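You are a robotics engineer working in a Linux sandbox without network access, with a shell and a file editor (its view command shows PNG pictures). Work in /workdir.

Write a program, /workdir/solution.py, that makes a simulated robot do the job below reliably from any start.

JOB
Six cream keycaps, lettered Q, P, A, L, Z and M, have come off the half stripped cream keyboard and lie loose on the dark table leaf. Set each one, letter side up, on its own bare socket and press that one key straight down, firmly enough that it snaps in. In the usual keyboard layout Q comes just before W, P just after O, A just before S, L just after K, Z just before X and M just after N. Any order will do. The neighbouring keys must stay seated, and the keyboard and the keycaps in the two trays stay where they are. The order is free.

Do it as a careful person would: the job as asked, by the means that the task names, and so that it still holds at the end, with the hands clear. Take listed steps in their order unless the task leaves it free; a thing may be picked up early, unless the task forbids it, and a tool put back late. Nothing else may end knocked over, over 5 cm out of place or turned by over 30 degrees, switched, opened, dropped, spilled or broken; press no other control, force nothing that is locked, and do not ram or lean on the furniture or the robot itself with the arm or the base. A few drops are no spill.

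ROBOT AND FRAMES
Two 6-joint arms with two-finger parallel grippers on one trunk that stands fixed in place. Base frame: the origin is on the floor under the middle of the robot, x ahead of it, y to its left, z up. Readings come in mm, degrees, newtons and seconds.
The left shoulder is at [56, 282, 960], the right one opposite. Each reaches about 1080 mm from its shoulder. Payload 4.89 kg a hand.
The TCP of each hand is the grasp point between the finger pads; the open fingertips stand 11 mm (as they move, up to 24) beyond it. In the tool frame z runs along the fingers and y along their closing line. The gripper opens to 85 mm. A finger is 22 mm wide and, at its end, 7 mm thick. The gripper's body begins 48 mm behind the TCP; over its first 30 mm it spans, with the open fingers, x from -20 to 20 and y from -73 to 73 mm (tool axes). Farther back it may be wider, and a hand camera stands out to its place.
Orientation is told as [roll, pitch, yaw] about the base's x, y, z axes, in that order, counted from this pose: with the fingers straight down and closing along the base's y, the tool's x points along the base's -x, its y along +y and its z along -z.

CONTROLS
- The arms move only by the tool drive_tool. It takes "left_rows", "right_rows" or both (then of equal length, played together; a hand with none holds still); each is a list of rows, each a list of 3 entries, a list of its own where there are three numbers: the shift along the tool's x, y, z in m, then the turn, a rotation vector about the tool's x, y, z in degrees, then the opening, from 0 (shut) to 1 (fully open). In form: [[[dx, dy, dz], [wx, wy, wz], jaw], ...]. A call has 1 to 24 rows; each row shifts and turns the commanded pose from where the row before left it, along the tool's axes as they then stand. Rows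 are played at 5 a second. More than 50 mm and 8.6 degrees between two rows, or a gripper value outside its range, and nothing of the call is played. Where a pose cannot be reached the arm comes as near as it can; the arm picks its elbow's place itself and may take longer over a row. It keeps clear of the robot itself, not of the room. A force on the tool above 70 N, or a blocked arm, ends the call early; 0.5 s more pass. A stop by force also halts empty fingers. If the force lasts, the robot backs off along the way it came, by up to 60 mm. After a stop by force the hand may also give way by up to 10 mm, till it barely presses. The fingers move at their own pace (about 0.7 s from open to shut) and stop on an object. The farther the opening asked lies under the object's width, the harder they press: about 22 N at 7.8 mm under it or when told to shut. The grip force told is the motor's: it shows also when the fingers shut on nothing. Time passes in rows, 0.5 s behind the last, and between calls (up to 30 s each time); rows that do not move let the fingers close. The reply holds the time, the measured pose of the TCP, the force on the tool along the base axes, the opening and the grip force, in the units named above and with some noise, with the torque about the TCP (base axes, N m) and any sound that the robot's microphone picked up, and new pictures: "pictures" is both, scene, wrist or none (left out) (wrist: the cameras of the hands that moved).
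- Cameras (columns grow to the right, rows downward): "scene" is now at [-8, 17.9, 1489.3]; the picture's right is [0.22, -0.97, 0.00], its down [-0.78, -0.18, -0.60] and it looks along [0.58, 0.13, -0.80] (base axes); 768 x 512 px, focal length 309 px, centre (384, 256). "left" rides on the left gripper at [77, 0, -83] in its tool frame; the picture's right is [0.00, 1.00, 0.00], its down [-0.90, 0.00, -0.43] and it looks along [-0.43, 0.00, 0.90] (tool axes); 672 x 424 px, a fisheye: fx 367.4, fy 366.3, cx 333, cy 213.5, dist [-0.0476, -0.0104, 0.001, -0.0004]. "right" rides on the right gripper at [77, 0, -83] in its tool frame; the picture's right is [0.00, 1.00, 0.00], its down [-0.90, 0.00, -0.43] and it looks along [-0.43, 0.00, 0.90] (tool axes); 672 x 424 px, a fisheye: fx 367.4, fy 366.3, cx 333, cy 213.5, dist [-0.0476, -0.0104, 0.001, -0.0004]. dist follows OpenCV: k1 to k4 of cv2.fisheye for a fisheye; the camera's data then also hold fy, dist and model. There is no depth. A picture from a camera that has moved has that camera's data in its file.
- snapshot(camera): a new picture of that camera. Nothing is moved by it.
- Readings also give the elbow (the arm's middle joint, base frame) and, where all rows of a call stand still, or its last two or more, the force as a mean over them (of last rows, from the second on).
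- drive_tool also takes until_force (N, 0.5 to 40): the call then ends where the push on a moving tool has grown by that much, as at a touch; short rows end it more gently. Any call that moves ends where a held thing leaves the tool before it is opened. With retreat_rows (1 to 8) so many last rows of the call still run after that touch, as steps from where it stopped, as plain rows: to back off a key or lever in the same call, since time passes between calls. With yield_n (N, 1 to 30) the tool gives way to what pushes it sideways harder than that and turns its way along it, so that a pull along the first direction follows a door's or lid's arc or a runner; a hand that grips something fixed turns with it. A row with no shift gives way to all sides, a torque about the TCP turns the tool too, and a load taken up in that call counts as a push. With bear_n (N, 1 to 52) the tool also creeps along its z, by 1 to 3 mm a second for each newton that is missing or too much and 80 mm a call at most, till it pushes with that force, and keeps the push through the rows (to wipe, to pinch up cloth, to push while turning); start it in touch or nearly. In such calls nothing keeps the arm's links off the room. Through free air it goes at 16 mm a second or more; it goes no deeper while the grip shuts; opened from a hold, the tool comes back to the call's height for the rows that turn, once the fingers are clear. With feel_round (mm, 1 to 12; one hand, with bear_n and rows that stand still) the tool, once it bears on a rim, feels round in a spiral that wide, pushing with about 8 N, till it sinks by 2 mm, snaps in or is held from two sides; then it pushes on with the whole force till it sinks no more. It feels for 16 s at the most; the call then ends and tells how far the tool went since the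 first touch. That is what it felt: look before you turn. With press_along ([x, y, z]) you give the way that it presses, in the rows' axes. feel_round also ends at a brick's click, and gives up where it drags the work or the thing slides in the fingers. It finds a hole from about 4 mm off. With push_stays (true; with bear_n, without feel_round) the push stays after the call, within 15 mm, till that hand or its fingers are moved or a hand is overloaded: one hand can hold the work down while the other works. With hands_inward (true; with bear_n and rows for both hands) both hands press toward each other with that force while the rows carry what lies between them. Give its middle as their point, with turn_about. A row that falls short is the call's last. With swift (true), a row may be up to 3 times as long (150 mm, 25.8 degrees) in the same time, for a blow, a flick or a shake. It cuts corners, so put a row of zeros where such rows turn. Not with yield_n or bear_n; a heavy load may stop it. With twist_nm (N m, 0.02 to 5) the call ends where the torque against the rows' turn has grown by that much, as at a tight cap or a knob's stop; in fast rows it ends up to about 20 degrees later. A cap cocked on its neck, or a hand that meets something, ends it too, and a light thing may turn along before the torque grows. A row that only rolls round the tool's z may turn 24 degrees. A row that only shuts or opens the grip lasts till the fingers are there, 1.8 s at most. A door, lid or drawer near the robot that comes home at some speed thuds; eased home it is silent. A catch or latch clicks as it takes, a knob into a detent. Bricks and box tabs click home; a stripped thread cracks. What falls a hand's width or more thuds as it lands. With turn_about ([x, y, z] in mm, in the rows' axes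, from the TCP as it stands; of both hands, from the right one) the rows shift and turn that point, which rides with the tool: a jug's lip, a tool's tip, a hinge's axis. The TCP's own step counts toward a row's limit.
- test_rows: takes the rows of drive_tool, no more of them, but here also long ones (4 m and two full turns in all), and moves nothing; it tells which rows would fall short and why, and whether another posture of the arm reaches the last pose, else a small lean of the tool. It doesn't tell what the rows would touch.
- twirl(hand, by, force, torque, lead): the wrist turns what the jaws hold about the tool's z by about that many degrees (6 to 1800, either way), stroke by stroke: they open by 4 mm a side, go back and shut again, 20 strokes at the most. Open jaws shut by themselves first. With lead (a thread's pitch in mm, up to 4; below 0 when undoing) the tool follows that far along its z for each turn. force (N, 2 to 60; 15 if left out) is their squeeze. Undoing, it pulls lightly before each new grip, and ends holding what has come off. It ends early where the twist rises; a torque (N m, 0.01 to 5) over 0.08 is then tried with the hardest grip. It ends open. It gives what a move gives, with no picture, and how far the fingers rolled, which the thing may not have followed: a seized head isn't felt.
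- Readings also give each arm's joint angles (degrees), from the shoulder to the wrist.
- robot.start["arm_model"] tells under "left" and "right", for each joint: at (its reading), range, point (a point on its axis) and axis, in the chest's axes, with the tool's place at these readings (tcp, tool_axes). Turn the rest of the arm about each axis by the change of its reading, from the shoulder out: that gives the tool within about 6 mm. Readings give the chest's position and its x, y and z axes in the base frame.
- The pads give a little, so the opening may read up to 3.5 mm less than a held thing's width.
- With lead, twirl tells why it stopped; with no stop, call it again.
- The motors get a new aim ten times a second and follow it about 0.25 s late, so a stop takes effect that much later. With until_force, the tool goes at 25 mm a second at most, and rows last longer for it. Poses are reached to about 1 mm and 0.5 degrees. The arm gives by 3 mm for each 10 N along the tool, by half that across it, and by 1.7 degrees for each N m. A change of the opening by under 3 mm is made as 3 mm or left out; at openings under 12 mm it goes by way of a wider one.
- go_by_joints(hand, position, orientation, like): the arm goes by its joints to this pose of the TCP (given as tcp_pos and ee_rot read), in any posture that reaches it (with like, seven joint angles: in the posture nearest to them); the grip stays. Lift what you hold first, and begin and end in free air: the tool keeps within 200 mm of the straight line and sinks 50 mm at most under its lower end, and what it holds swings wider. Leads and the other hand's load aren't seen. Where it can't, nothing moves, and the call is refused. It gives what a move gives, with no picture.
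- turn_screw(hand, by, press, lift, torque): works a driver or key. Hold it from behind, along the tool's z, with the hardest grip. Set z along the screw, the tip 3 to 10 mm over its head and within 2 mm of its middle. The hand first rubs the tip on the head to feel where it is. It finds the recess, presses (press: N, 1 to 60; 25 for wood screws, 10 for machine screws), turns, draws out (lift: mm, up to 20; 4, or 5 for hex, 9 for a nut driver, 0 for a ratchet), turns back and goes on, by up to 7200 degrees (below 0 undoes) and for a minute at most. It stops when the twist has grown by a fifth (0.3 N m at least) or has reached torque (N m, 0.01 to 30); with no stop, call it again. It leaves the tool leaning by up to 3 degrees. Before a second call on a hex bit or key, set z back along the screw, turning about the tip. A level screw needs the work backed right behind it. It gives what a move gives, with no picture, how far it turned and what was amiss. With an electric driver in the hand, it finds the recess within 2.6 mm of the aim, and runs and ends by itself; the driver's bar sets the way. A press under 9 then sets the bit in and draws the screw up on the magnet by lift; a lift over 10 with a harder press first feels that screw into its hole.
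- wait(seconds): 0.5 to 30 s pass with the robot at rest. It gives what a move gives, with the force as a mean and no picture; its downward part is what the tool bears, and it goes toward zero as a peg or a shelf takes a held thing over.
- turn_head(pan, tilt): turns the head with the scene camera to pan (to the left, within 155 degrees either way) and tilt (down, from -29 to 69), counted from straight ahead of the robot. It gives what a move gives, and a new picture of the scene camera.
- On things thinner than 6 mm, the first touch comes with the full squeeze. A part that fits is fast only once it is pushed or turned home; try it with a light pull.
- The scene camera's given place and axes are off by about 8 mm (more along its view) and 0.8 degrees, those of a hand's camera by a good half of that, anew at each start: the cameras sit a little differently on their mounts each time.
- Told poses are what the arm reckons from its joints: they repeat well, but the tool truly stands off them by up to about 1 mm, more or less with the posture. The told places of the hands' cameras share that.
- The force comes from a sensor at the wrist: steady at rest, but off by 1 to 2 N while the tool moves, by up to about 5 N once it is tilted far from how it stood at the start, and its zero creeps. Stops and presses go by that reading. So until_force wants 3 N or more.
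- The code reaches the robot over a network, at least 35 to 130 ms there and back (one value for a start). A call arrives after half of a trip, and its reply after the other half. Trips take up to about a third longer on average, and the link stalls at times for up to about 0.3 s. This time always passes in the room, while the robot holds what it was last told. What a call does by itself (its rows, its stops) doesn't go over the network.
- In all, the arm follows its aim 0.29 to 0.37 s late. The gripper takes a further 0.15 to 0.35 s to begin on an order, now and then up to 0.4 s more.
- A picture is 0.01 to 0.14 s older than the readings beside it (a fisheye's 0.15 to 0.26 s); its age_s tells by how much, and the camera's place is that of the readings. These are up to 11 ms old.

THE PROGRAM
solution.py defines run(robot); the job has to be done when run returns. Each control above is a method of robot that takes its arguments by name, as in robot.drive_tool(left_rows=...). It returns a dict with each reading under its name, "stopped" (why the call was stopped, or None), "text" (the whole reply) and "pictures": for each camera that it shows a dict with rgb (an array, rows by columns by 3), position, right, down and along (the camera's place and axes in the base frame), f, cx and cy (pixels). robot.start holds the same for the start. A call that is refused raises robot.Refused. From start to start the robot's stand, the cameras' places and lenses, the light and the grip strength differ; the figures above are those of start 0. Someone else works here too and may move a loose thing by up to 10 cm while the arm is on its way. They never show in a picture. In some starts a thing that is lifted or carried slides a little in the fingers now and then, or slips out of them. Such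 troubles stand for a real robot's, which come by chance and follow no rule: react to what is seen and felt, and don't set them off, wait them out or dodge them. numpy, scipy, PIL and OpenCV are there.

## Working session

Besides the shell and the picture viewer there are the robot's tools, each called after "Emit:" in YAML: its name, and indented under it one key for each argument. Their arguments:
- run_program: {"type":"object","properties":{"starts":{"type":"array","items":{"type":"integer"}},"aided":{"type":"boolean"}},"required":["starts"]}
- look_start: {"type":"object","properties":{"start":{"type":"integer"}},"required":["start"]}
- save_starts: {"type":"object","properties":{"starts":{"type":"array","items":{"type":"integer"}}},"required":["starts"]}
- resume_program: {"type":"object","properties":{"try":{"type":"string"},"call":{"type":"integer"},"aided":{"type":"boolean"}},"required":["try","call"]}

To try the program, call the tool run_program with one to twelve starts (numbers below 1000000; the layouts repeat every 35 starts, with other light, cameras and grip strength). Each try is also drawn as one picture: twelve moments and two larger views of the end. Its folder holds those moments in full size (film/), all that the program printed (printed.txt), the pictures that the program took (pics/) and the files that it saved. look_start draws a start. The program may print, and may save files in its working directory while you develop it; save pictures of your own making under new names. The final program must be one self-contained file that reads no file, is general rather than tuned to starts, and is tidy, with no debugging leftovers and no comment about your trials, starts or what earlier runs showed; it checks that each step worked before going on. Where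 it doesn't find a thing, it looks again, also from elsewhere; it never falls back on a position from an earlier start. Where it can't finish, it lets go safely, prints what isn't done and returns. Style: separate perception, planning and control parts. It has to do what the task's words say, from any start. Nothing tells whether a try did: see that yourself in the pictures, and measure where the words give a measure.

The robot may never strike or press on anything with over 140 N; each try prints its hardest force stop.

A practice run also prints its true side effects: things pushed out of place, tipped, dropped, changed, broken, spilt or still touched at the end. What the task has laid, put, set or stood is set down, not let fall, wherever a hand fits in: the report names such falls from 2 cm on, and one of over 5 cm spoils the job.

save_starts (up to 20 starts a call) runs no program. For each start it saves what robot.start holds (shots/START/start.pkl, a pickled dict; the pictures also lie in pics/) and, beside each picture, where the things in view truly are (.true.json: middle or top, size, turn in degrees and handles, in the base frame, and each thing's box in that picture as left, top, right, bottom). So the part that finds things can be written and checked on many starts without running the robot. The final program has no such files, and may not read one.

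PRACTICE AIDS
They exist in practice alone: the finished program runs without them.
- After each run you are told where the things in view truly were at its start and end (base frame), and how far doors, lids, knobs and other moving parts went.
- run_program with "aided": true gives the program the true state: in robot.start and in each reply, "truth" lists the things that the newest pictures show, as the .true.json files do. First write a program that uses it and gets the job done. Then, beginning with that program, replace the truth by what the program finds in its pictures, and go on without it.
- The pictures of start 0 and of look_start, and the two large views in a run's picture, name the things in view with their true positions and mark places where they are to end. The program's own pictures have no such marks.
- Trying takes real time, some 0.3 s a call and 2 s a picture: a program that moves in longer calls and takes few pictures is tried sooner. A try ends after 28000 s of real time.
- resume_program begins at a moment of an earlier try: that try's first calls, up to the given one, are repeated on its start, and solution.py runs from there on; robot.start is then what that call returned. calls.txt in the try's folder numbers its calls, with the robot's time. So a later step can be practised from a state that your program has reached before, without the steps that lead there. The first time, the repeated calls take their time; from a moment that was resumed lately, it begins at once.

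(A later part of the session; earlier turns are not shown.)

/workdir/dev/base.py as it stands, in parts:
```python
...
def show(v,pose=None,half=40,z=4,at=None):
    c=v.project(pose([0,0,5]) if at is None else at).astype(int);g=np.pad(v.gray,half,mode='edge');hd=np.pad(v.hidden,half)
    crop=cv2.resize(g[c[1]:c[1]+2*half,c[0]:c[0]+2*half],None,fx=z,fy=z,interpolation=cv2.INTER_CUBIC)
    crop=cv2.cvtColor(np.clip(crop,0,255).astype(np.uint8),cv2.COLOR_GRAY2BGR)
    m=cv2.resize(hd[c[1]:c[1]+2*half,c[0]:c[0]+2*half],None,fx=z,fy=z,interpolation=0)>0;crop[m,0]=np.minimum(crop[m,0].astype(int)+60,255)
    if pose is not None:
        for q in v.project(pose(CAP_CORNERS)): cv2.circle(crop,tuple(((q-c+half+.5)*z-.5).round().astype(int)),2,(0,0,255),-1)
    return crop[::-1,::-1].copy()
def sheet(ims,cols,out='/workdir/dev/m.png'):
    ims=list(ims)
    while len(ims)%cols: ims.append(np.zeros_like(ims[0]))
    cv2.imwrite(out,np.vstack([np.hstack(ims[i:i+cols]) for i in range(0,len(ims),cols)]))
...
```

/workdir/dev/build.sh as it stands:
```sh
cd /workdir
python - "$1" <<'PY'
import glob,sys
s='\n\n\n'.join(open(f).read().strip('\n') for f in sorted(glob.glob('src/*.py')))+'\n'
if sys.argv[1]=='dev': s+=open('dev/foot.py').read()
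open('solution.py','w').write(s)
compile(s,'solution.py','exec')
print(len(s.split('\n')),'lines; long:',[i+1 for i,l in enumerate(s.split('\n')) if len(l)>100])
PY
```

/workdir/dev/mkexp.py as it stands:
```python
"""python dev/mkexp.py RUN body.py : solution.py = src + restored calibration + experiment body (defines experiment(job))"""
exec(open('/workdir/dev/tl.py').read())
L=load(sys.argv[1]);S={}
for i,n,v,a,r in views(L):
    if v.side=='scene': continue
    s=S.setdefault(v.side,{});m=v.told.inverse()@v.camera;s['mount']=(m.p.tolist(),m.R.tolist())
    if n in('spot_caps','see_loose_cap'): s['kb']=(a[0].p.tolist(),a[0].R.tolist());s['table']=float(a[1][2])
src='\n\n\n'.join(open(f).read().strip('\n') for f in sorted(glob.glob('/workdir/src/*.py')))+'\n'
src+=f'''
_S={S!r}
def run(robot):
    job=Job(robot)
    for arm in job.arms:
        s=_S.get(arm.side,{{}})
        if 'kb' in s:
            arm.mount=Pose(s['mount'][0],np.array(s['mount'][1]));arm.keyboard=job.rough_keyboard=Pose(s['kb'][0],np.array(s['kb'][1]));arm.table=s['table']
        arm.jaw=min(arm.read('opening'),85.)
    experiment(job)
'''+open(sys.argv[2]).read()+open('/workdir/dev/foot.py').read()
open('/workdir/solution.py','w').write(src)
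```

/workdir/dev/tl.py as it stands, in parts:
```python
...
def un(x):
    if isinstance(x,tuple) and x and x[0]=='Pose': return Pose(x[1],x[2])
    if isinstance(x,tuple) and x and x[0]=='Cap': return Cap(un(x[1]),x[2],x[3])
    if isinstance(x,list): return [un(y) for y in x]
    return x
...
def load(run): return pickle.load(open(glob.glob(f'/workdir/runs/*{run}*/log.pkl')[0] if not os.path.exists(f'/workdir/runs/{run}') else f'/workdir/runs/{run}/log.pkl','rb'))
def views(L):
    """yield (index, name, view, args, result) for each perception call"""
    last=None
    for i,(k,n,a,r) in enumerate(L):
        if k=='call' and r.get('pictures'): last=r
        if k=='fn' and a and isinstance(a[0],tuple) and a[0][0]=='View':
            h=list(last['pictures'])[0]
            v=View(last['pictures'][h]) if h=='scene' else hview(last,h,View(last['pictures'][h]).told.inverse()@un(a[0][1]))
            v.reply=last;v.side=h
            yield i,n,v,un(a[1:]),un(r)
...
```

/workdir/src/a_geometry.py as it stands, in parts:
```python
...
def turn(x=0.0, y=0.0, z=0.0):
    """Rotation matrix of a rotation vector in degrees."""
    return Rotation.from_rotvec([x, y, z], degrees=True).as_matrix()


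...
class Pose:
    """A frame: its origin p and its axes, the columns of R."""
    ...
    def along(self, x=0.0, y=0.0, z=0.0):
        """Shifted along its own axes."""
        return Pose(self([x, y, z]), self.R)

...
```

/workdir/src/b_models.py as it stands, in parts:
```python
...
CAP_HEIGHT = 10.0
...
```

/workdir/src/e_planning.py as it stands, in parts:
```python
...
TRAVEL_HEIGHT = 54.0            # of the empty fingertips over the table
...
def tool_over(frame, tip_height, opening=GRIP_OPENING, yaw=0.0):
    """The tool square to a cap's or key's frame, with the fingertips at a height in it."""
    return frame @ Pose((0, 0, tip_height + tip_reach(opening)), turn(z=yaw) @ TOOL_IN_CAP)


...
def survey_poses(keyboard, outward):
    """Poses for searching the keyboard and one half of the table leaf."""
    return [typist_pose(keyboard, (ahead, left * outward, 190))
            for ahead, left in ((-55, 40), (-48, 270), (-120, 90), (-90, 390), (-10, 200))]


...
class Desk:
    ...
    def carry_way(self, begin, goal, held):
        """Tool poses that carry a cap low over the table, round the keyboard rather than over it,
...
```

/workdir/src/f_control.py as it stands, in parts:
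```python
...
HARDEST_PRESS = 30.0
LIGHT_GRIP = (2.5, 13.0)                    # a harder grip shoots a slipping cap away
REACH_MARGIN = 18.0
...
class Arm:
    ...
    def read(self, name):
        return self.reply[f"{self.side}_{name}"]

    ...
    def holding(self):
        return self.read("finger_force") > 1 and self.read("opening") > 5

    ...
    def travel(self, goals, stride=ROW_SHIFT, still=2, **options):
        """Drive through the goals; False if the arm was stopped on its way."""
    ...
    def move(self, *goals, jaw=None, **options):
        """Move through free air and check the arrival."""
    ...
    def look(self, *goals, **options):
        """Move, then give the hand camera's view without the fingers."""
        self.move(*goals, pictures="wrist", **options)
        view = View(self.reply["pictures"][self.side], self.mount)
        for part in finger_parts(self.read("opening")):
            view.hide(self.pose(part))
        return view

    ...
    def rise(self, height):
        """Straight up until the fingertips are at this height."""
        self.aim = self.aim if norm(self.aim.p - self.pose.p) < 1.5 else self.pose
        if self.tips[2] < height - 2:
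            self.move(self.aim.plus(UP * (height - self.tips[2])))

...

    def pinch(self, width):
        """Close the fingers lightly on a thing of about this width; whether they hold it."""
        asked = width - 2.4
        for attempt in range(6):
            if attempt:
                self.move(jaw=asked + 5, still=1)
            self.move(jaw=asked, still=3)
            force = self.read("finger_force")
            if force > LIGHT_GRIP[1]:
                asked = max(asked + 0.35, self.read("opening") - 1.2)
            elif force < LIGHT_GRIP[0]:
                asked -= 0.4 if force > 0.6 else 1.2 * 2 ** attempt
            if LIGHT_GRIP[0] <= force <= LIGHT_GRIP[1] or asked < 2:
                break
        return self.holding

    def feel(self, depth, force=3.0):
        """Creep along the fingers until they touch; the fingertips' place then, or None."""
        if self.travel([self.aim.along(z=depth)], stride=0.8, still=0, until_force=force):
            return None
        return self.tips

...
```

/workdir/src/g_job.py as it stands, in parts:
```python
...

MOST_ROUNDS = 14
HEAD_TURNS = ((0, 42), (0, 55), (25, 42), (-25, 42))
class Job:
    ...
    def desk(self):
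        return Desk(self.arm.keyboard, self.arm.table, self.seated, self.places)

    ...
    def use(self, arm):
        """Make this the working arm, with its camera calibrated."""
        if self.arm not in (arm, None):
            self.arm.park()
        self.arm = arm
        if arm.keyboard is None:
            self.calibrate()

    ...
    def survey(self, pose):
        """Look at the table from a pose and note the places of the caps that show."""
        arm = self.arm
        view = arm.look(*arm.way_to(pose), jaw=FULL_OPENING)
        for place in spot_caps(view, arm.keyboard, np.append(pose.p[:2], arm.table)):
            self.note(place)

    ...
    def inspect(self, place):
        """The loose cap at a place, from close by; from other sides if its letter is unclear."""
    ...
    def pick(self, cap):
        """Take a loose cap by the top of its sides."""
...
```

```bash
cd /workdir && cp -r src src_v14 && python - <<'E'
import re
s=open('src/f_control.py').read()
old=s[s.index('    def pinch(self, width):'):s.index('    def feel(self')]
new='''    def set_jaw(self, opening):
        """Move the fingers alone, until they are there or press on something."""
        self.jaw = opening
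        for _ in range(3):
            ran = self.travel([], still=3)
            if ran and (self.holding or abs(self.read("opening") - opening) < 1.8):
                return

    def pinch(self, width):
        """Close the fingers lightly on a thing of about this width; whether they hold it."""
        asked = width - 2.0
        for attempt in range(7):
            if attempt:
                self.set_jaw(asked + 5)
            self.set_jaw(asked)
            force = self.read("finger_force")
            if force > LIGHT_GRIP[1]:
                asked = max(asked + 0.25, self.read("opening") - 0.9)
            elif force < LIGHT_GRIP[0]:
                asked -= 0.25 if self.holding else 0.7 * (attempt + 1)
            if LIGHT_GRIP[0] <= force <= LIGHT_GRIP[1] or asked < 2:
                break
        return self.holding

'''
s=s.replace(old,new).replace('LIGHT_GRIP = (2.5, 13.0)','LIGHT_GRIP = (1.3, 13.0)').replace('self.read("finger_force") > 1 and','self.read("finger_force") > 0.6 and')
open('src/f_control.py','w').write(s)
s=open('src/g_job.py').read()
s=s.replace('MOST_ROUNDS = 14','MOST_ROUNDS = 24')
open('src/g_job.py','w').write(s)
E
cat > dev/grips.py <<'E'
exec(open('/workdir/dev/tl.py').read())
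for d in sorted(glob.glob(f'/workdir/runs/{sys.argv[1]}*')):
    L=pickle.load(open(d+'/log.pkl','rb'));inpick=False;out=[]
    for i,(k,n,a,r) in enumerate(L):
        if k=='enter' and n=='pick': inpick=True;out.append('|'+str(un(a[1]).letter))
        if k in('fn','raise') and n=='pick': inpick=False
        if k=='raise' and n=='fit_next': out.append(f'!{i}:'+r[-28:])
        if k=='enter' and n=='slide': out.append('SLIDE')
        if k=='fn' and n=='see_held': p=un(r);held=f"x{p.p[0]:.1f},z{p.p[2]:.1f},t{180-p.tilt:.0f}"
        if k=='fn' and n=='set_on_socket': out.append(held)
        if inpick and k=='call' and n=='drive_tool':
            h='left' if 'left_rows' in a else 'right'
            j=a[h+'_rows'][-1][2]*85
            if j<16: out.append(f"{r[h+'_finger_force']:.0f}{'STOP' if r['stopped'] else ''}")
    print(d.split('_')[-1],' '.join(out))
E
bash dev/build.sh dev
```

```text
1301 lines; long: [540, 712, 915, 1295]
```

Emit:
run_program:
  starts: [0,3,4,6,8,9,10,11,12,13]

```text
start 0: the program ran to its end; ended at 302 s after 161 calls; force stops 0; side effects: none; picture: runs/015_start0/film.png
truly, at the start (base frame, mm): half stripped keyboard middle [843.0, 50.0, 790.0], turned -90.0 degrees; keycap middle [730.0, -180.0, 785.0], turned -90.0 degrees; keycap middle [730.0, 280.0, 785.0], turned -90.0 degrees; keycap middle [790.0, 350.0, 785.0], turned -90.0 degrees; keycap middle [790.0, -280.0, 785.0], turned -90.0 degrees; keycap middle [809.0, 118.0, 805.0], turned -90.0 degrees; keycap middle [809.0, 99.0, 805.0], turned -90.0 degrees; keycap middle [827.0, 127.0, 807.0], turned -90.0 degrees; keycap middle [850.0, 280.0, 785.0], turned -90.0 degrees; keycap middle [850.0, -180.0, 785.0], turned -90.0 degrees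; keycap middle [827.0, 108.0, 807.0], turned -90.0 degrees; keycap middle [846.0, 132.0, 808.0], turned -90.0 degrees; keycap middle [827.0, 89.0, 807.0], turned -90.0 degrees; keycap middle [846.0, 113.0, 808.0], turned -90.0 degrees; keycap middle [827.0, 13.0, 807.0], turned -90.0 degrees; keycap middle [809.0, 42.0, 805.0], turned -90.0 degrees
truly, at the end (base frame, mm): half stripped keyboard middle [843.0, 50.0, 790.0], turned -90.0 degrees; keycap middle [809.0, 137.0, 805.0], turned -90.0 degrees; keycap middle [828.0, 146.0, 807.0], turned -90.0 degrees; keycap middle [847.0, 150.0, 808.0], turned -90.0 degrees; keycap middle [809.0, 118.0, 805.0], turned -90.0 degrees; keycap middle [828.0, 127.0, 807.0], turned -90.0 degrees; keycap middle [847.0, 131.0, 808.0], turned -90.0 degrees; keycap middle [809.0, 99.0, 805.0], turned -90.0 degrees; keycap middle [828.0, 108.0, 807.0], turned -90.0 degrees; keycap middle [847.0, 112.0, 808.0], turned -90.0 degrees; keycap middle [809.0, 80.0, 805.0], turned -90.0 degrees; keycap middle [828.0, 89.0, 807.0], turned -90.0 degrees
All caps are seated.

start 3: the program ran to its end; ended at 293 s after 151 calls; force stops 0; side effects: none; picture: runs/015_start3/film.png
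truly, at the start (base frame, mm): half stripped keyboard middle [843.0, 50.0, 790.0], turned -90.0 degrees; keycap middle [730.0, -180.0, 785.0], turned -90.0 degrees; keycap middle [730.0, 280.0, 785.0], turned -90.0 degrees; keycap middle [790.0, -280.0, 785.0], turned -90.0 degrees; keycap middle [850.0, -180.0, 785.0], turned -90.0 degrees; keycap middle [790.0, 350.0, 785.0], turned -90.0 degrees; keycap middle [809.0, 118.0, 805.0], turned -90.0 degrees; keycap middle [809.0, 99.0, 805.0], turned -90.0 degrees; keycap middle [827.0, 127.0, 807.0], turned -90.0 degrees; keycap middle [809.0, 80.0, 805.0], turned -90.0 degrees; keycap middle [827.0, 108.0, 807.0], turned -90.0 degrees; keycap middle [846.0, 132.0, 808.0], turned -90.0 degrees; keycap middle [850.0, 280.0, 785.0], turned -90.0 degrees; keycap middle [827.0, 89.0, 807.0], turned -90.0 degrees; keycap middle [827.0, 13.0, 807.0], turned -90.0 degrees; keycap middle [809.0, 61.0, 805.0], turned -90.0 degrees
truly, at the end (base frame, mm): half stripped keyboard middle [843.0, 50.0, 790.0], turned -90.0 degrees; keycap middle [809.0, 137.0, 805.0], turned -90.0 degrees; keycap middle [828.0, 146.0, 807.0], turned -90.0 degrees; keycap middle [847.0, 150.0, 808.0], turned -90.0 degrees; keycap middle [809.0, 118.0, 805.0], turned -90.0 degrees; keycap middle [828.0, 127.0, 807.0], turned -90.0 degrees; keycap middle [847.0, 131.0, 808.0], turned -90.0 degrees; keycap middle [809.0, 99.0, 805.0], turned -90.0 degrees; keycap middle [828.0, 108.0, 807.0], turned -90.0 degrees; keycap middle [847.0, 112.0, 808.0], turned -90.0 degrees; keycap middle [809.0, 80.0, 805.0], turned -90.0 degrees; keycap middle [828.0, 89.0, 807.0], turned -90.0 degrees
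All caps are seated.

start 4: the program ran to its end; ended at 302 s after 156 calls; force stops 0; side effects: none; picture: runs/015_start4/film.png
truly, at the start (base frame, mm): half stripped keyboard middle [843.0, -50.0, 790.0], turned -90.0 degrees; keycap middle [790.0, 250.0, 785.0], turned -90.0 degrees; keycap middle [730.0, 180.0, 785.0], turned -90.0 degrees; keycap middle [790.0, -380.0, 785.0], turned -90.0 degrees; keycap middle [730.0, -280.0, 785.0], turned -90.0 degrees; keycap middle [850.0, 180.0, 785.0], turned -90.0 degrees; keycap middle [850.0, -280.0, 785.0], turned -90.0 degrees; keycap middle [827.0, 27.0, 807.0], turned -90.0 degrees; keycap middle [809.0, 18.0, 805.0], turned -90.0 degrees; keycap middle [846.0, 32.0, 808.0], turned -90.0 degrees; keycap middle [827.0, 8.0, 807.0], turned -90.0 degrees; keycap middle [809.0, -1.0, 805.0], turned -90.0 degrees; keycap middle [846.0, 13.0, 808.0], turned -90.0 degrees; keycap middle [827.0, -11.0, 807.0], turned -90.0 degrees; keycap middle [809.0, -20.0, 805.0], turned -90.0 degrees; keycap middle [846.0, -6.0, 808.0], turned -90.0 degrees
truly, at the end (base frame, mm): half stripped keyboard middle [844.0, -50.0, 790.0], turned -90.0 degrees; keycap middle [828.0, -106.0, 807.0], turned -90.0 degrees; keycap middle [847.0, -120.0, 808.0], turned -90.0 degrees; keycap middle [809.0, -77.0, 805.0], turned -89.0 degrees; keycap middle [847.0, -101.0, 808.0], turned -90.0 degrees; keycap middle [828.0, -87.0, 807.0], turned -90.0 degrees
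All caps are seated.

start 6: the program ran to its end; ended at 310 s after 158 calls; force stops 0; side effects: none; picture: runs/015_start6/film.png
truly, at the start (base frame, mm): half stripped keyboard middle [843.0, 50.0, 790.0], turned -90.0 degrees; keycap middle [730.0, 280.0, 785.0], turned -90.0 degrees; keycap middle [730.0, -180.0, 785.0], turned -90.0 degrees; keycap middle [790.0, -280.0, 785.0], turned -90.0 degrees; keycap middle [790.0, 350.0, 785.0], turned -90.0 degrees; keycap middle [809.0, 118.0, 805.0], turned -90.0 degrees; keycap middle [809.0, 99.0, 805.0], turned -90.0 degrees; keycap middle [827.0, 127.0, 807.0], turned -90.0 degrees; keycap middle [850.0, -180.0, 785.0], turned -90.0 degrees; keycap middle [809.0, 80.0, 805.0], turned -90.0 degrees; keycap middle [827.0, 108.0, 807.0], turned -90.0 degrees; keycap middle [846.0, 132.0, 808.0], turned -90.0 degrees; keycap middle [827.0, 89.0, 807.0], turned -90.0 degrees; keycap middle [850.0, 280.0, 785.0], turned -90.0 degrees; keycap middle [809.0, 61.0, 805.0], turned -90.0 degrees; keycap middle [846.0, 113.0, 808.0], turned -90.0 degrees
truly, at the end (base frame, mm): half stripped keyboard middle [843.0, 50.0, 790.0], turned -90.0 degrees; keycap middle [809.0, 137.0, 805.0], turned -91.0 degrees; keycap middle [828.0, 146.0, 807.0], turned -90.0 degrees; keycap middle [847.0, 151.0, 808.0], turned -90.0 degrees; keycap middle [809.0, 118.0, 805.0], turned -90.0 degrees; keycap middle [828.0, 127.0, 807.0], turned -90.0 degrees; keycap middle [847.0, 132.0, 808.0], turned -90.0 degrees; keycap middle [809.0, 99.0, 805.0], turned -90.0 degrees; keycap middle [828.0, 108.0, 807.0], turned -90.0 degrees; keycap middle [847.0, 113.0, 808.0], turned -90.0 degrees; keycap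 middle [809.0, 80.0, 805.0], turned -90.0 degrees; keycap middle [828.0, 89.0, 807.0], turned -90.0 degrees
All caps are seated.

start 8: the program ran to its end; ended at 275 s after 144 calls; force stops 0; side effects: none; picture: runs/015_start8/film.png
truly, at the start (base frame, mm): half stripped keyboard middle [843.0, 0.0, 790.0], turned -90.0 degrees; keycap middle [730.0, -230.0, 785.0], turned -90.0 degrees; keycap middle [790.0, -330.0, 785.0], turned -90.0 degrees; keycap middle [850.0, -230.0, 785.0], turned -90.0 degrees; keycap middle [846.0, -51.0, 808.0], turned -90.0 degrees; keycap middle [827.0, -37.0, 807.0], turned -90.0 degrees; keycap middle [846.0, -32.0, 808.0], turned -90.0 degrees; keycap middle [827.0, -18.0, 807.0], turned -90.0 degrees; keycap middle [809.0, -8.0, 805.0], turned -90.0 degrees; keycap middle [730.0, 230.0, 785.0], turned -90.0 degrees; keycap middle [846.0, -13.0, 808.0], turned -90.0 degrees; keycap middle [827.0, 1.0, 807.0], turned -90.0 degrees; keycap middle [809.0, 11.0, 805.0], turned -90.0 degrees; keycap middle [846.0, 6.0, 808.0], turned -90.0 degrees; keycap middle [827.0, 20.0, 807.0], turned -90.0 degrees; keycap middle [809.0, 30.0, 805.0], turned -90.0 degrees
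truly, at the end (base frame, mm): half stripped keyboard middle [843.0, 0.0, 790.0], turned -90.0 degrees; keycap middle [809.0, 87.0, 805.0], turned -90.0 degrees; keycap middle [828.0, 96.0, 807.0], turned -90.0 degrees; keycap middle [847.0, 100.0, 808.0], turned -90.0 degrees
All caps are seated.

start 9: the program ran to its end; ended at 318 s after 167 calls; force stops 0; side effects: none; picture: runs/015_start9/film.png
truly, at the start (base frame, mm): half stripped keyboard middle [843.0, 50.0, 790.0], turned -90.0 degrees; keycap middle [730.0, 280.0, 785.0], turned -90.0 degrees; keycap middle [730.0, -180.0, 785.0], turned -90.0 degrees; keycap middle [790.0, -280.0, 785.0], turned -90.0 degrees; keycap middle [809.0, 118.0, 805.0], turned -90.0 degrees; keycap middle [809.0, 99.0, 805.0], turned -90.0 degrees; keycap middle [827.0, 127.0, 807.0], turned -90.0 degrees; keycap middle [790.0, 350.0, 785.0], turned -90.0 degrees; keycap middle [809.0, 80.0, 805.0], turned -90.0 degrees; keycap middle [827.0, 108.0, 807.0], turned -90.0 degrees; keycap middle [846.0, 132.0, 808.0], turned -90.0 degrees; keycap middle [827.0, 89.0, 807.0], turned -90.0 degrees; keycap middle [809.0, 61.0, 805.0], turned -90.0 degrees; keycap middle [846.0, 113.0, 808.0], turned -90.0 degrees; keycap middle [827.0, 70.0, 807.0], turned -90.0 degrees; keycap middle [809.0, 42.0, 805.0], turned -90.0 degrees
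truly, at the end (base frame, mm): half stripped keyboard middle [843.0, 50.0, 790.0], turned -90.0 degrees; keycap middle [809.0, 137.0, 805.0], turned -90.0 degrees; keycap middle [828.0, 146.0, 807.0], turned -91.0 degrees; keycap middle [847.0, 151.0, 808.0], turned -90.0 degrees; keycap middle [809.0, 118.0, 805.0], turned -90.0 degrees; keycap middle [828.0, 127.0, 807.0], turned -90.0 degrees; keycap middle [847.0, 132.0, 808.0], turned -90.0 degrees; keycap middle [809.0, 99.0, 805.0], turned -90.0 degrees; keycap middle [828.0, 108.0, 807.0], turned -90.0 degrees; keycap middle [847.0, 113.0, 808.0], turned -90.0 degrees; keycap middle [809.0, 80.0, 805.0], turned -90.0 degrees; keycap middle [828.0, 89.0, 807.0], turned -90.0 degrees
Starting anew: Z has slipped.
All caps are seated.

start 10: the program ran to its end; ended at 292 s after 152 calls; force stops 0; side effects: none; picture: runs/015_start10/film.png
truly, at the start (base frame, mm): half stripped keyboard middle [843.0, -50.0, 790.0], turned -90.0 degrees; keycap middle [730.0, 180.0, 785.0], turned -90.0 degrees; keycap middle [730.0, -280.0, 785.0], turned -90.0 degrees; keycap middle [790.0, 250.0, 785.0], turned -90.0 degrees; keycap middle [790.0, -380.0, 785.0], turned -90.0 degrees; keycap middle [850.0, -280.0, 785.0], turned -90.0 degrees; keycap middle [850.0, 180.0, 785.0], turned -90.0 degrees; keycap middle [809.0, 18.0, 805.0], turned -90.0 degrees; keycap middle [827.0, 27.0, 807.0], turned -90.0 degrees; keycap middle [809.0, -1.0, 805.0], turned -90.0 degrees; keycap middle [827.0, -87.0, 807.0], turned -90.0 degrees; keycap middle [846.0, 32.0, 808.0], turned -90.0 degrees; keycap middle [846.0, -101.0, 808.0], turned -90.0 degrees; keycap middle [827.0, 8.0, 807.0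], turned -90.0 degrees; keycap middle [809.0, -58.0, 805.0], turned -90.0 degrees; keycap middle [809.0, -20.0, 805.0], turned -90.0 degrees
truly, at the end (base frame, mm): half stripped keyboard middle [843.0, -50.0, 790.0], turned -90.0 degrees; keycap middle [828.0, -106.0, 807.0], turned -90.0 degrees; keycap middle [847.0, -120.0, 808.0], turned -90.0 degrees; keycap middle [809.0, -77.0, 805.0], turned -90.0 degrees; keycap middle [847.0, -101.0, 808.0], turned -90.0 degrees; keycap middle [828.0, -87.0, 807.0], turned -90.0 degrees
All caps are seated.

start 11: the program ran to its end; ended at 288 s after 147 calls; force stops 0; side effects: none; picture: runs/015_start11/film.png
truly, at the start (base frame, mm): half stripped keyboard middle [843.0, 0.0, 790.0], turned -90.0 degrees; keycap middle [730.0, 230.0, 785.0], turned -90.0 degrees; keycap middle [790.0, 300.0, 785.0], turned -90.0 degrees; keycap middle [730.0, -230.0, 785.0], turned -90.0 degrees; keycap middle [790.0, -330.0, 785.0], turned -90.0 degrees; keycap middle [850.0, 230.0, 785.0], turned -90.0 degrees; keycap middle [809.0, 68.0, 805.0], turned -90.0 degrees; keycap middle [827.0, 77.0, 807.0], turned -90.0 degrees; keycap middle [850.0, -230.0, 785.0], turned -90.0 degrees; keycap middle [846.0, 82.0, 808.0], turned -90.0 degrees; keycap middle [809.0, 49.0, 805.0], turned -90.0 degrees; keycap middle [827.0, 58.0, 807.0], turned -90.0 degrees; keycap middle [846.0, 63.0, 808.0], turned -90.0 degrees; keycap middle [809.0, 30.0, 805.0], turned -90.0 degrees; keycap middle [827.0, 39.0, 807.0], turned -90.0 degrees; keycap middle [846.0, 44.0, 808.0], turned -90.0 degrees
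truly, at the end (base frame, mm): half stripped keyboard middle [843.0, 0.0, 790.0], turned -90.0 degrees; keycap middle [809.0, 87.0, 805.0], turned -90.0 degrees; keycap middle [828.0, 96.0, 807.0], turned -91.0 degrees; keycap middle [847.0, 100.0, 808.0], turned -90.0 degrees
All caps are seated.

start 12: the program ran to its end; ended at 305 s after 152 calls; force stops 0; side effects: none; picture: runs/015_start12/film.png
truly, at the start (base frame, mm): half stripped keyboard middle [843.0, 50.0, 790.0], turned -90.0 degrees; keycap middle [730.0, 280.0, 785.0], turned -90.0 degrees; keycap middle [730.0, -180.0, 785.0], turned -90.0 degrees; keycap middle [790.0, 350.0, 785.0], turned -90.0 degrees; keycap middle [790.0, -280.0, 785.0], turned -90.0 degrees; keycap middle [809.0, 118.0, 805.0], turned -90.0 degrees; keycap middle [850.0, 280.0, 785.0], turned -90.0 degrees; keycap middle [827.0, 127.0, 807.0], turned -90.0 degrees; keycap middle [809.0, 99.0, 805.0], turned -90.0 degrees; keycap middle [850.0, -180.0, 785.0], turned -90.0 degrees; keycap middle [827.0, 108.0, 807.0], turned -90.0 degrees; keycap middle [846.0, 132.0, 808.0], turned -90.0 degrees; keycap middle [809.0, 80.0, 805.0], turned -90.0 degrees; keycap middle [827.0, 89.0, 807.0], turned -90.0 degrees; keycap middle [846.0, 113.0, 808.0], turned -90.0 degrees; keycap middle [809.0, 61.0, 805.0], turned -90.0 degrees
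truly, at the end (base frame, mm): half stripped keyboard middle [843.0, 50.0, 790.0], turned -90.0 degrees; keycap middle [809.0, 137.0, 805.0], turned -90.0 degrees; keycap middle [828.0, 146.0, 807.0], turned -90.0 degrees; keycap middle [847.0, 151.0, 808.0], turned -90.0 degrees; keycap middle [809.0, 118.0, 805.0], turned -90.0 degrees; keycap middle [828.0, 127.0, 807.0], turned -90.0 degrees; keycap middle [847.0, 132.0, 808.0], turned -90.0 degrees; keycap middle [809.0, 99.0, 805.0], turned -90.0 degrees; keycap middle [828.0, 108.0, 807.0], turned -90.0 degrees; keycap middle [847.0, 113.0, 808.0], turned -90.0 degrees; keycap middle [809.0, 80.0, 805.0], turned -90.0 degrees; keycap middle [828.0, 89.0, 807.0], turned -90.0 degrees
All caps are seated.

start 13: the program ran to its end; ended at 298 s after 153 calls; force stops 0; side effects: none; picture: runs/015_start13/film.png
truly, at the start (base frame, mm): half stripped keyboard middle [843.0, -50.0, 790.0], turned -90.0 degrees; keycap middle [730.0, 180.0, 785.0], turned -90.0 degrees; keycap middle [730.0, -280.0, 785.0], turned -90.0 degrees; keycap middle [809.0, 18.0, 805.0], turned -90.0 degrees; keycap middle [790.0, 250.0, 785.0], turned -90.0 degrees; keycap middle [809.0, -1.0, 805.0], turned -90.0 degrees; keycap middle [827.0, 27.0, 807.0], turned -90.0 degrees; keycap middle [809.0, -20.0, 805.0], turned -90.0 degrees; keycap middle [827.0, 8.0, 807.0], turned -90.0 degrees; keycap middle [846.0, 32.0, 808.0], turned -90.0 degrees; keycap middle [827.0, -11.0, 807.0], turned -90.0 degrees; keycap middle [846.0, 13.0, 808.0], turned -90.0 degrees; keycap middle [827.0, -30.0, 807.0], turned -90.0 degrees; keycap middle [809.0, -58.0, 805.0], turned -90.0 degrees; keycap middle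 [850.0, 180.0, 785.0], turned -90.0 degrees; keycap middle [846.0, -6.0, 808.0], turned -90.0 degrees
truly, at the end (base frame, mm): half stripped keyboard middle [843.0, -50.0, 790.0], turned -90.0 degrees; keycap middle [828.0, -106.0, 807.0], turned -90.0 degrees; keycap middle [847.0, -121.0, 808.0], turned -89.0 degrees; keycap middle [809.0, -77.0, 805.0], turned -90.0 degrees; keycap middle [847.0, -102.0, 808.0], turned -90.0 degrees; keycap middle [828.0, -87.0, 807.0], turned -90.0 degrees
All caps are seated.
```

```bash
cd /workdir && bash dev/build.sh final && cp solution.py dev/solution_v15_final.py; python dev/grips.py 015
```

```text
1263 lines; long: [540, 712, 915]
start0 |Q 0 1 x0.6,z30.4,t1 |A 1 2 x0.6,z30.4,t1 |L 2 x0.2,z30.1,t2 |Z 2 |Z 1 2 x-0.3,z30.5,t1 |P 2 x-0.4,z30.7,t0 |M 1 2 x-0.2,z30.3,t1
start10 |Q 3 x1.4,z30.3,t2 SLIDE |A 1 x-0.6,z30.4,t3 |L 2 |L 2 x0.2,z30.3,t1 |Z 2 x1.2,z30.0,t3 |P 2 x0.7,z30.2,t0 |M 2 x0.6,z30.3,t1
start11 |Q 3STOP 3 x0.9,z29.4,t1 |A 2STOP 3 x0.7,z30.3,t2 |L 2 x0.5,z30.3,t1 |Z 1 2 x1.0,z30.3,t0 |P 2 x0.8,z30.3,t1 |M 2 x0.5,z30.0,t0
start12 |Q 2 x1.0,z29.9,t2 |A 3 x0.6,z30.2,t1 |L 2 x0.4,z30.6,t3 |Z 2 |Z 2 x-0.5,z30.6,t1 |P 1 3 x1.0,z30.6,t1 |M 2 x0.0,z30.8,t1
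start13 |Q 1 34 3 x1.0,z30.4,t0 |A 2 x0.1,z30.0,t2 |L 1 |L 2 x0.5,z30.2,t2 |Z 3 x0.5,z30.4,t0 |P 2 x1.5,z30.0,t2 |M 2 x0.8,z30.6,t3
start3 |Q 3 x-0.1,z30.3,t1 |A 3 x0.8,z29.9,t0 |L 2 x1.0,z29.9,t3 |Z 3 |Z 2 x0.4,z30.2,t1 |P 4 x0.9,z29.6,t2 |M 3 x1.4,z29.8,t2
start4 |Q 2 x1.9,z30.2,t3 |A 2 x0.2,z30.1,t0 |L 2 |L 0 15 2 x0.3,z30.4,t0 |Z 2 x0.5,z30.2,t0 |P 2 x1.0,z30.4,t0 |M 2 x-0.1,z29.7,t1
start6 |Q 1 2 x0.9,z30.4,t2 |A 1 2 x-0.1,z30.6,t1 |L 2 x-0.0,z30.0,t0 |Z 1 2 |Z 2 x0.1,z30.4,t1 |P 2 x0.2,z31.0,t1 |M 2 x-0.4,z30.3,t0
start8 |Q 1 3 x0.4,z30.5,t2 |A 3 x-0.0,z30.5,t1 |L 3 x0.5,z30.4,t0 |Z 2 x0.2,z30.5,t1 |P 2 x0.6,z30.3,t1 |M 2 x0.7,z30.9,t3
start9 |Q 4 x0.4,z30.2,t1 |A 2 x-0.6,z30.6,t3 |L 2 x0.6,z30.4,t0 |Z 2 |Z 1 !250:Z has slipped |Z 1 3 x0.9,z30.9,t1 |P 3 x0.3,z30.5,t1 |M 2 x-0.1,z30.3,t0
```

```bash
cd /workdir && python dev/tl.py 015_start9 232 290 | cut -c1-150; echo; python dev/tl.py 015_start10 62 92 | cut -c1-150; python - <<'E'
exec(open('/workdir/dev/tl.py').read())
ims=[]
L=load('015_start9')
for i,(k,n,a,r) in enumerate(L):
    if 236<i<275 and k=='call' and r.get('pictures'):
        im=list(r['pictures'].values())[0]['rgb'][::-1,::-1,::-1].copy();cv2.putText(im,f'{i}',(5,15),0,.5,(0,255,255),1);ims.append(im)
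sheet(ims[:4],2)
E
```

```text
232    c92 l [735.8, 2.7, 857.1] [0.2, 0.2, -0.1] F [ 0.7 -0.8  0.1] o 29.9   P
233   = see_loose_cap Z[726.9 2.4 779.6 h-90.3 t0.0]s0.78
234   = inspect Z[726.9 2.4 779.6 h-90.3 t0.0]s0.78
235    test every row is in reach
236 > pick (Z[726.9 2.4 779.6 h-90.3 t0.0]s0.78)
237    c93 l [727.4, 3.1, 821.9] [0.2, 0.1, -0.1] F [ 0.2 -0.3 -0.2] o 24.8   P
238   = see_known_cap Z[726.8 2.2 779.5 h-90.6 t0.0]s0.86
239    c94 l [727.4, 3.0, 810.4] [0.2, 0.1, -0.6] F [-0.1 -0.1  0. ] o 24.8   
240    c95 l [727.4, 3.0, 810.5] [0.2, 0.1, -0.6] F [-0.1 -0.1  0.4] o 13.7   
241   = pick (Z[0.3 0.0 30.9 h-90.0 t180.0]s13.70 True)
242 > set_on_socket (Z[0.3 0.0 30.9 h-90.0 t180.0]s13.70)
243    c96 l [806.2, 137.4, 838.3] [0.4, -4.9, -0.5] F [-0.2 -0.3  0.4] o 13.7   P
244 > update_keyboard ()
245   = see_keyboard [827.6 48.6 801.5 h-90.2 t5.0]
247 > see_held (Z[0.3 0.0 30.9 h-90.0 t180.0]s13.70)
248 ! see_held Z has slipped
249 ! set_on_socket Z has slipped
250 ! fit_next Z has slipped
251 > recover ()
252    c97 l [807.0, 137.2, 857.8] [0.4, -4.9, -0.5] F [-0.3 -0.5  0.3] o 13.7   
253 > set_aside ([0.0 0.0 30.2 h-90.0 t180.0] [806.4 136.9 857.8])
254    c98 l [726.8, 139.6, 815.3] [0.3, 0.3, -0.1] F [0.1 0.  0.3] o 13.7   
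255    c99 l [727.0, 139.9, 809.8] [0.3, 0.3, -0.1] F [0.2 0.2 0.5] o 13.7 stopped in row 10 (left hand): the force on the tool changed by as much as 
256    c100 l [727.0, 139.9, 809.8] [0.3, 0.3, -0.1] F [0.3 0.2 0.6] o 30.2   
257    c101 l [726.8, 139.8, 857.9] [0.3, 0.3, -0.1] F [-0.   0.   0.2] o 30.2   
259 > survey ([772.8 88.8 991.5 h179.8 t180.0])
260    c102 l [771.7, 88.8, 992.0] [0.0, -0.2, -0.1] F [0.  0.  0.6] o 85.3   P
261   = spot_caps ([725.2 139.  779.6])
264 > fit_next ()
265 > inspect ([725.2 139.  779.6])
266    c103 l [735.2, 138.7, 858.4] [-0.4, -0.1, -0.1] F [0.4 0.1 0.1] o 29.9   P
267   = see_loose_cap Z[725.7 139.7 779.7 h-91.5 t0.0]s0.86
268   = inspect Z[725.7 139.7 779.7 h-91.5 t0.0]s0.86
269    test every row is in reach
270 > pick (Z[725.7 139.7 779.7 h-91.5 t0.0]s0.86)
271    c104 l [725.7, 139.7, 822.1] [-0.1, -0.1, -1.5] F [0.5 0.1 0.1] o 24.8   P
272   = see_known_cap Z[725.8 139.8 779.6 h-90.5 t0.0]s0.83
273    c105 l [725.8, 139.6, 810.2] [-0.1, -0.1, -0.6] F [0.3 0.  0.4] o 24.8   
274    c106 l [726.7, 139.5, 810.5] [-0.1, -0.1, -0.6] F [0.4 0.  0.6] o 13.3   
275    c107 l [726.7, 139.5, 810.5] [-0.1, -0.1, -0.6] F [0.4 0.1 0.4] o 18.4   
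276    c108 l [726.7, 139.5, 810.5] [-0.1, -0.1, -0.6] F [0.4 0.1 0.4] o 13.3   
277   = pick (Z[0.3 0.0 30.9 h-90.0 t180.0]s13.30 True)
278 > set_on_socket (Z[0.3 0.0 30.9 h-90.0 t180.0]s13.30)
279    c109 l [806.0, 135.6, 837.9] [-0.1, -5.2, -0.2] F [-0.1 -0.3  0.1] o 13.3   P
280 > update_keyboard ()
281   = see_keyboard [827.6 48.5 801.4 h-90.2 t5.1]
283 > see_held (Z[0.3 0.0 30.9 h-90.0 t180.0]s13.30)
284   = see_known_cap Z[807.9 135.4 807.0 h-90.3 t4.3]s0.83
285   = see_held [0.9 -0.2 30.9 h-89.9 t179.1]
286    c110 l [807.1, 136.2, 835.0] [-0.1, -5.2, -0.2] F [-0.2 -0.2  0.4] o 13.3   P
287 > see_held (Z[0.3 0.0 30.9 h-90.0 t180.0]s13.30)
288   = see_known_cap Z[809.0 136.0 804.1 h-89.8 t4.7]s0.98
289   = see_held [0.9 -0.2 30.9 h-90.4 t179.4]
290    c111 l [807.1, 136.2, 835.1] [-0.1, -5.2, -0.2] F [-0.2 -0.2  0.5] o 21.2   

62   = see_held [1.4 0.2 30.3 h-90.1 t178.2]
63    c22 l [845.5, 50.9, 838.7] [-0.2, -5.2, -0.1] F [-0.  -0.2  0.8] o 20.4   
65 > square_up (Q)
66    c23 l [842.9, 50.8, 850.7] [-0.2, -5.2, -0.1] F [-0.5 -0.5  0.4] o 20.4   P
67 > update_keyboard ()
68   = see_keyboard [828.2 -50.0 801.9 h-90.0 t5.1]
70   = see_known_cap Q[847.3 50.3 804.4 h-84.1 t5.1]s0.64
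71 > slide ([847.2 51.0 804.4 h-90.0 t5.1] [0.7 0.1 -0.0 h6.0 t0.5])
72    c24 l [843.9, 49.8, 844.6] [-0.8, -5.2, 6.1] F [-0.6 -0.3  1.2] o 0.0   
73    c25 l [844.1, 49.9, 837.7] [-0.8, -5.2, 6.1] F [-0.9 -0.4  0.8] o 0.0   
74    c26 l [843.9, 50.0, 845.0] [-0.8, -5.2, 6.1] F [-0.5 -0.6  0.2] o 0.0   
76    c27 l [843.0, 50.9, 850.7] [-0.3, -5.2, -0.2] F [-0.7 -0.3  0. ] o 20.9   P
77 > update_keyboard ()
78   = see_keyboard [828.3 -50.0 801.9 h-90.0 t5.1]
80   = see_known_cap Q[847.3 50.9 804.3 h-89.1 t5.0]s0.84
82 > press_home (Q)
83    c28 l [844.0, 50.7, 844.7] [-0.3, -5.2, -0.1] F [-0.3  0.2  0.5] o 0.0   
84    c29 l [845.2, 52.0, 840.0] [-0.3, -5.2, -0.1] F [-0.5  0.2  0.1] o 0.0   
85    c30 l [845.1, 51.7, 837.8] [-0.3, -5.2, -0.1] F [0.2 0.1 2.2] o 0.0   
86    c31 l [845.1, 51.7, 837.7] [-0.3, -5.3, -0.1] F [-0.1  0.2  4.5] o 0.0   
87    c32 l [845.1, 51.6, 837.7] [-0.3, -5.3, -0.1] F [-0.1  0.1  4.6] o 0.0   
88    c33 l [845.2, 51.5, 837.6] [-0.3, -5.3, -0.1] F [-0.4  0.3  6.3] o 0.0   
89    c34 l [845.7, 51.4, 837.4] [-0.3, -5.3, -0.1] F [-1.4  0.6  8.2] o 0.0   
90    c35 l [845.8, 51.4, 837.3] [-0.3, -5.4, -0.1] F [-1.1  0.9  9.6] o 0.0   
91    c36 l [845.9, 51.6, 836.4] [-0.3, -5.3, -0.2] F [-2.4  1.3 10.1] o 0.0  snap 
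92    c37 l [843.6, 51.5, 850.6] [-0.3, -5.2, -0.1] F [-0.4 -0.6  0.4] o 0.0   
```

View /workdir/dev/m.png

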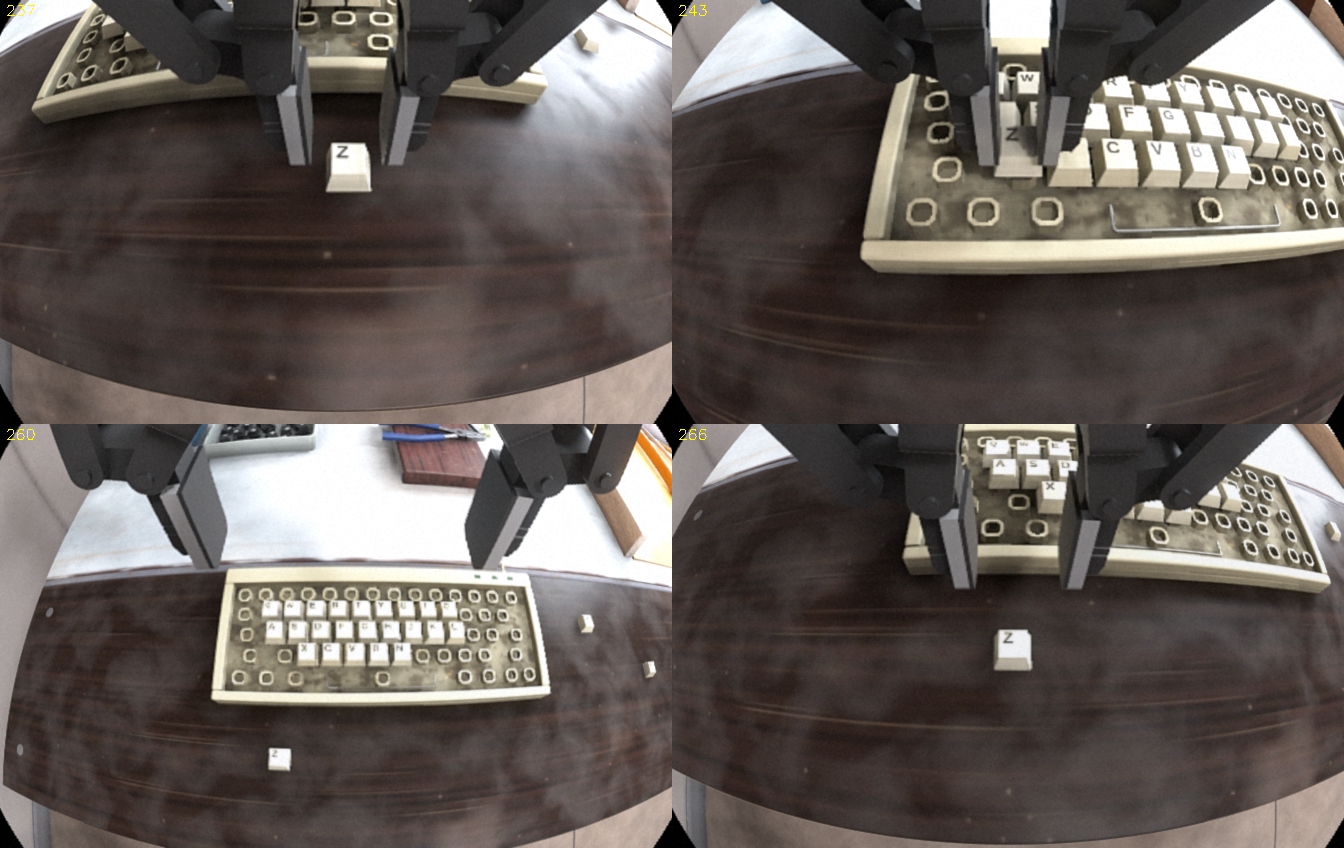

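```bash
cd /workdir && cat > dev/x_drop.py <<'E'
def experiment(job):
    ky=job.rough_keyboard.p[1]
    ky=round(ky/50)*50
    plan=[(0,(730,230),(-122,14)),(0,(790,300),(-141,-12)),(0,(850,230),(-85,-31)),(1,(730,-230),(27,-52)),(1,(790,-330),(78,-8)),(1,(850,-230),(38,-27))]
    for a,(x,y),(u,v) in plan:
        job.use(job.arms[a]);arm=job.arm
        cap=job.inspect(np.array([x,y+ky,arm.table]))
        hold,_=job.pick(cap)
        goal=tool_over(arm.keyboard.along(u,v),CAP_HEIGHT+1)
        arm.move(*job.desk.carry_way(arm.aim,goal,hold.pose),stride=15)
        arm.move(jaw=19,still=3)
        arm.rise(arm.table+TRAVEL_HEIGHT+10)
        place=arm.keyboard.along(u,v).p
        for yaw in (0,70,-70):
            frame=Pose(place,turn(z=arm.keyboard.heading+yaw))
            pose=tool_over(frame.along(y=10),TRAVEL_HEIGHT-10)
            view=arm.look(pose,jaw=45)
            see_mark(view,arm.keyboard,place,cap.letter)
        job.survey(survey_poses(arm.keyboard,arm.outward)[0])
def see_mark(view,keyboard,place,letter): return None
E
python dev/mkexp.py 015_start9 dev/x_drop.py; head -5 runs/015_start9/calls.txt | cut -c1-150
```

```text
1 1.7 s drive_tool
2 3.4 s drive_tool
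3 4.6 s turn_head
4 9.6 s drive_tool
5 12.5 s drive_tool
```

Emit:
resume_program:
  try: "015_start9"
  call: 3

```text
start 9: the program ran to its end; ended at 179 s after 72 calls; force stops 0; side effects: none; picture: runs/016_start9/film.png
truly, at the start (base frame, mm): half stripped keyboard middle [843.0, 50.0, 790.0], turned -90.0 degrees; keycap middle [730.0, 280.0, 785.0], turned -90.0 degrees; keycap middle [730.0, -180.0, 785.0], turned -90.0 degrees; keycap middle [790.0, -280.0, 785.0], turned -90.0 degrees; keycap middle [809.0, 118.0, 805.0], turned -90.0 degrees; keycap middle [809.0, 99.0, 805.0], turned -90.0 degrees; keycap middle [827.0, 127.0, 807.0], turned -90.0 degrees; keycap middle [790.0, 350.0, 785.0], turned -90.0 degrees; keycap middle [809.0, 80.0, 805.0], turned -90.0 degrees; keycap middle [827.0, 108.0, 807.0], turned -90.0 degrees; keycap middle [846.0, 132.0, 808.0], turned -90.0 degrees; keycap middle [827.0, 89.0, 807.0], turned -90.0 degrees; keycap middle [809.0, 61.0, 805.0], turned -90.0 degrees; keycap middle [846.0, 113.0, 808.0], turned -90.0 degrees; keycap middle [827.0, 70.0, 807.0], turned -90.0 degrees; keycap middle [809.0, 42.0, 805.0], turned -90.0 degrees
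truly, at the end (base frame, mm): half stripped keyboard middle [843.0, 50.0, 790.0], turned -90.0 degrees; keycap middle [801.0, 11.0, 806.0], turned -108.0 degrees; keycap middle [809.0, 42.0, 805.0], turned -90.0 degrees; keycap middle [827.0, 13.0, 807.0], turned -90.0 degrees; keycap middle [790.0, 25.0, 799.0], turned -89.0 degrees; keycap middle [827.0, 32.0, 807.0], turned -90.0 degrees; keycap middle [813.0, -29.0, 805.0], turned -91.0 degrees; keycap middle [809.0, 61.0, 805.0], turned -90.0 degrees; keycap middle [827.0, 51.0, 807.0], turned -90.0 degrees; keycap middle [846.0, 18.0, 808.0], turned -90.0 degrees; keycap middle [846.0, -1.0, 808.0], turned -90.0 degrees; keycap middle [846.0, 37.0, 808.0], turned -90.0 degrees; keycap middle [827.0, 70.0, 807.0], turned -90.0 degrees; keycap middle [809.0, 80.0, 805.0], turned -90.0 degrees; keycap middle [846.0, 56.0, 808.0], turned -90.0 degrees; keycap middle [846.0, 75.0, 808.0], turned -90.0 degrees
```

```bash
cd /workdir && python - <<'E'
exec(open('/workdir/dev/tl.py').read())
L=load('016_start9');ims=[];k=0
for i,n,v,a,r in views(L):
    if n=='see_mark':
        ims.append(show(v,at=a[1],half=55,z=2))
    if n=='spot_caps': last=v
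ims=[ims[3*j+k] for k in range(3) for j in range(6)]
sheet(ims,6)
a=cv2.imread('dev/m.png');b=cv2.resize(last.reply['pictures'][last.side]['rgb'][::-1,::-1,::-1][130:300,130:570],None,fx=3,fy=3,interpolation=cv2.INTER_CUBIC)
cv2.imwrite('dev/m.png',np.vstack([a,b]))
E
```

```text
(no output)
```

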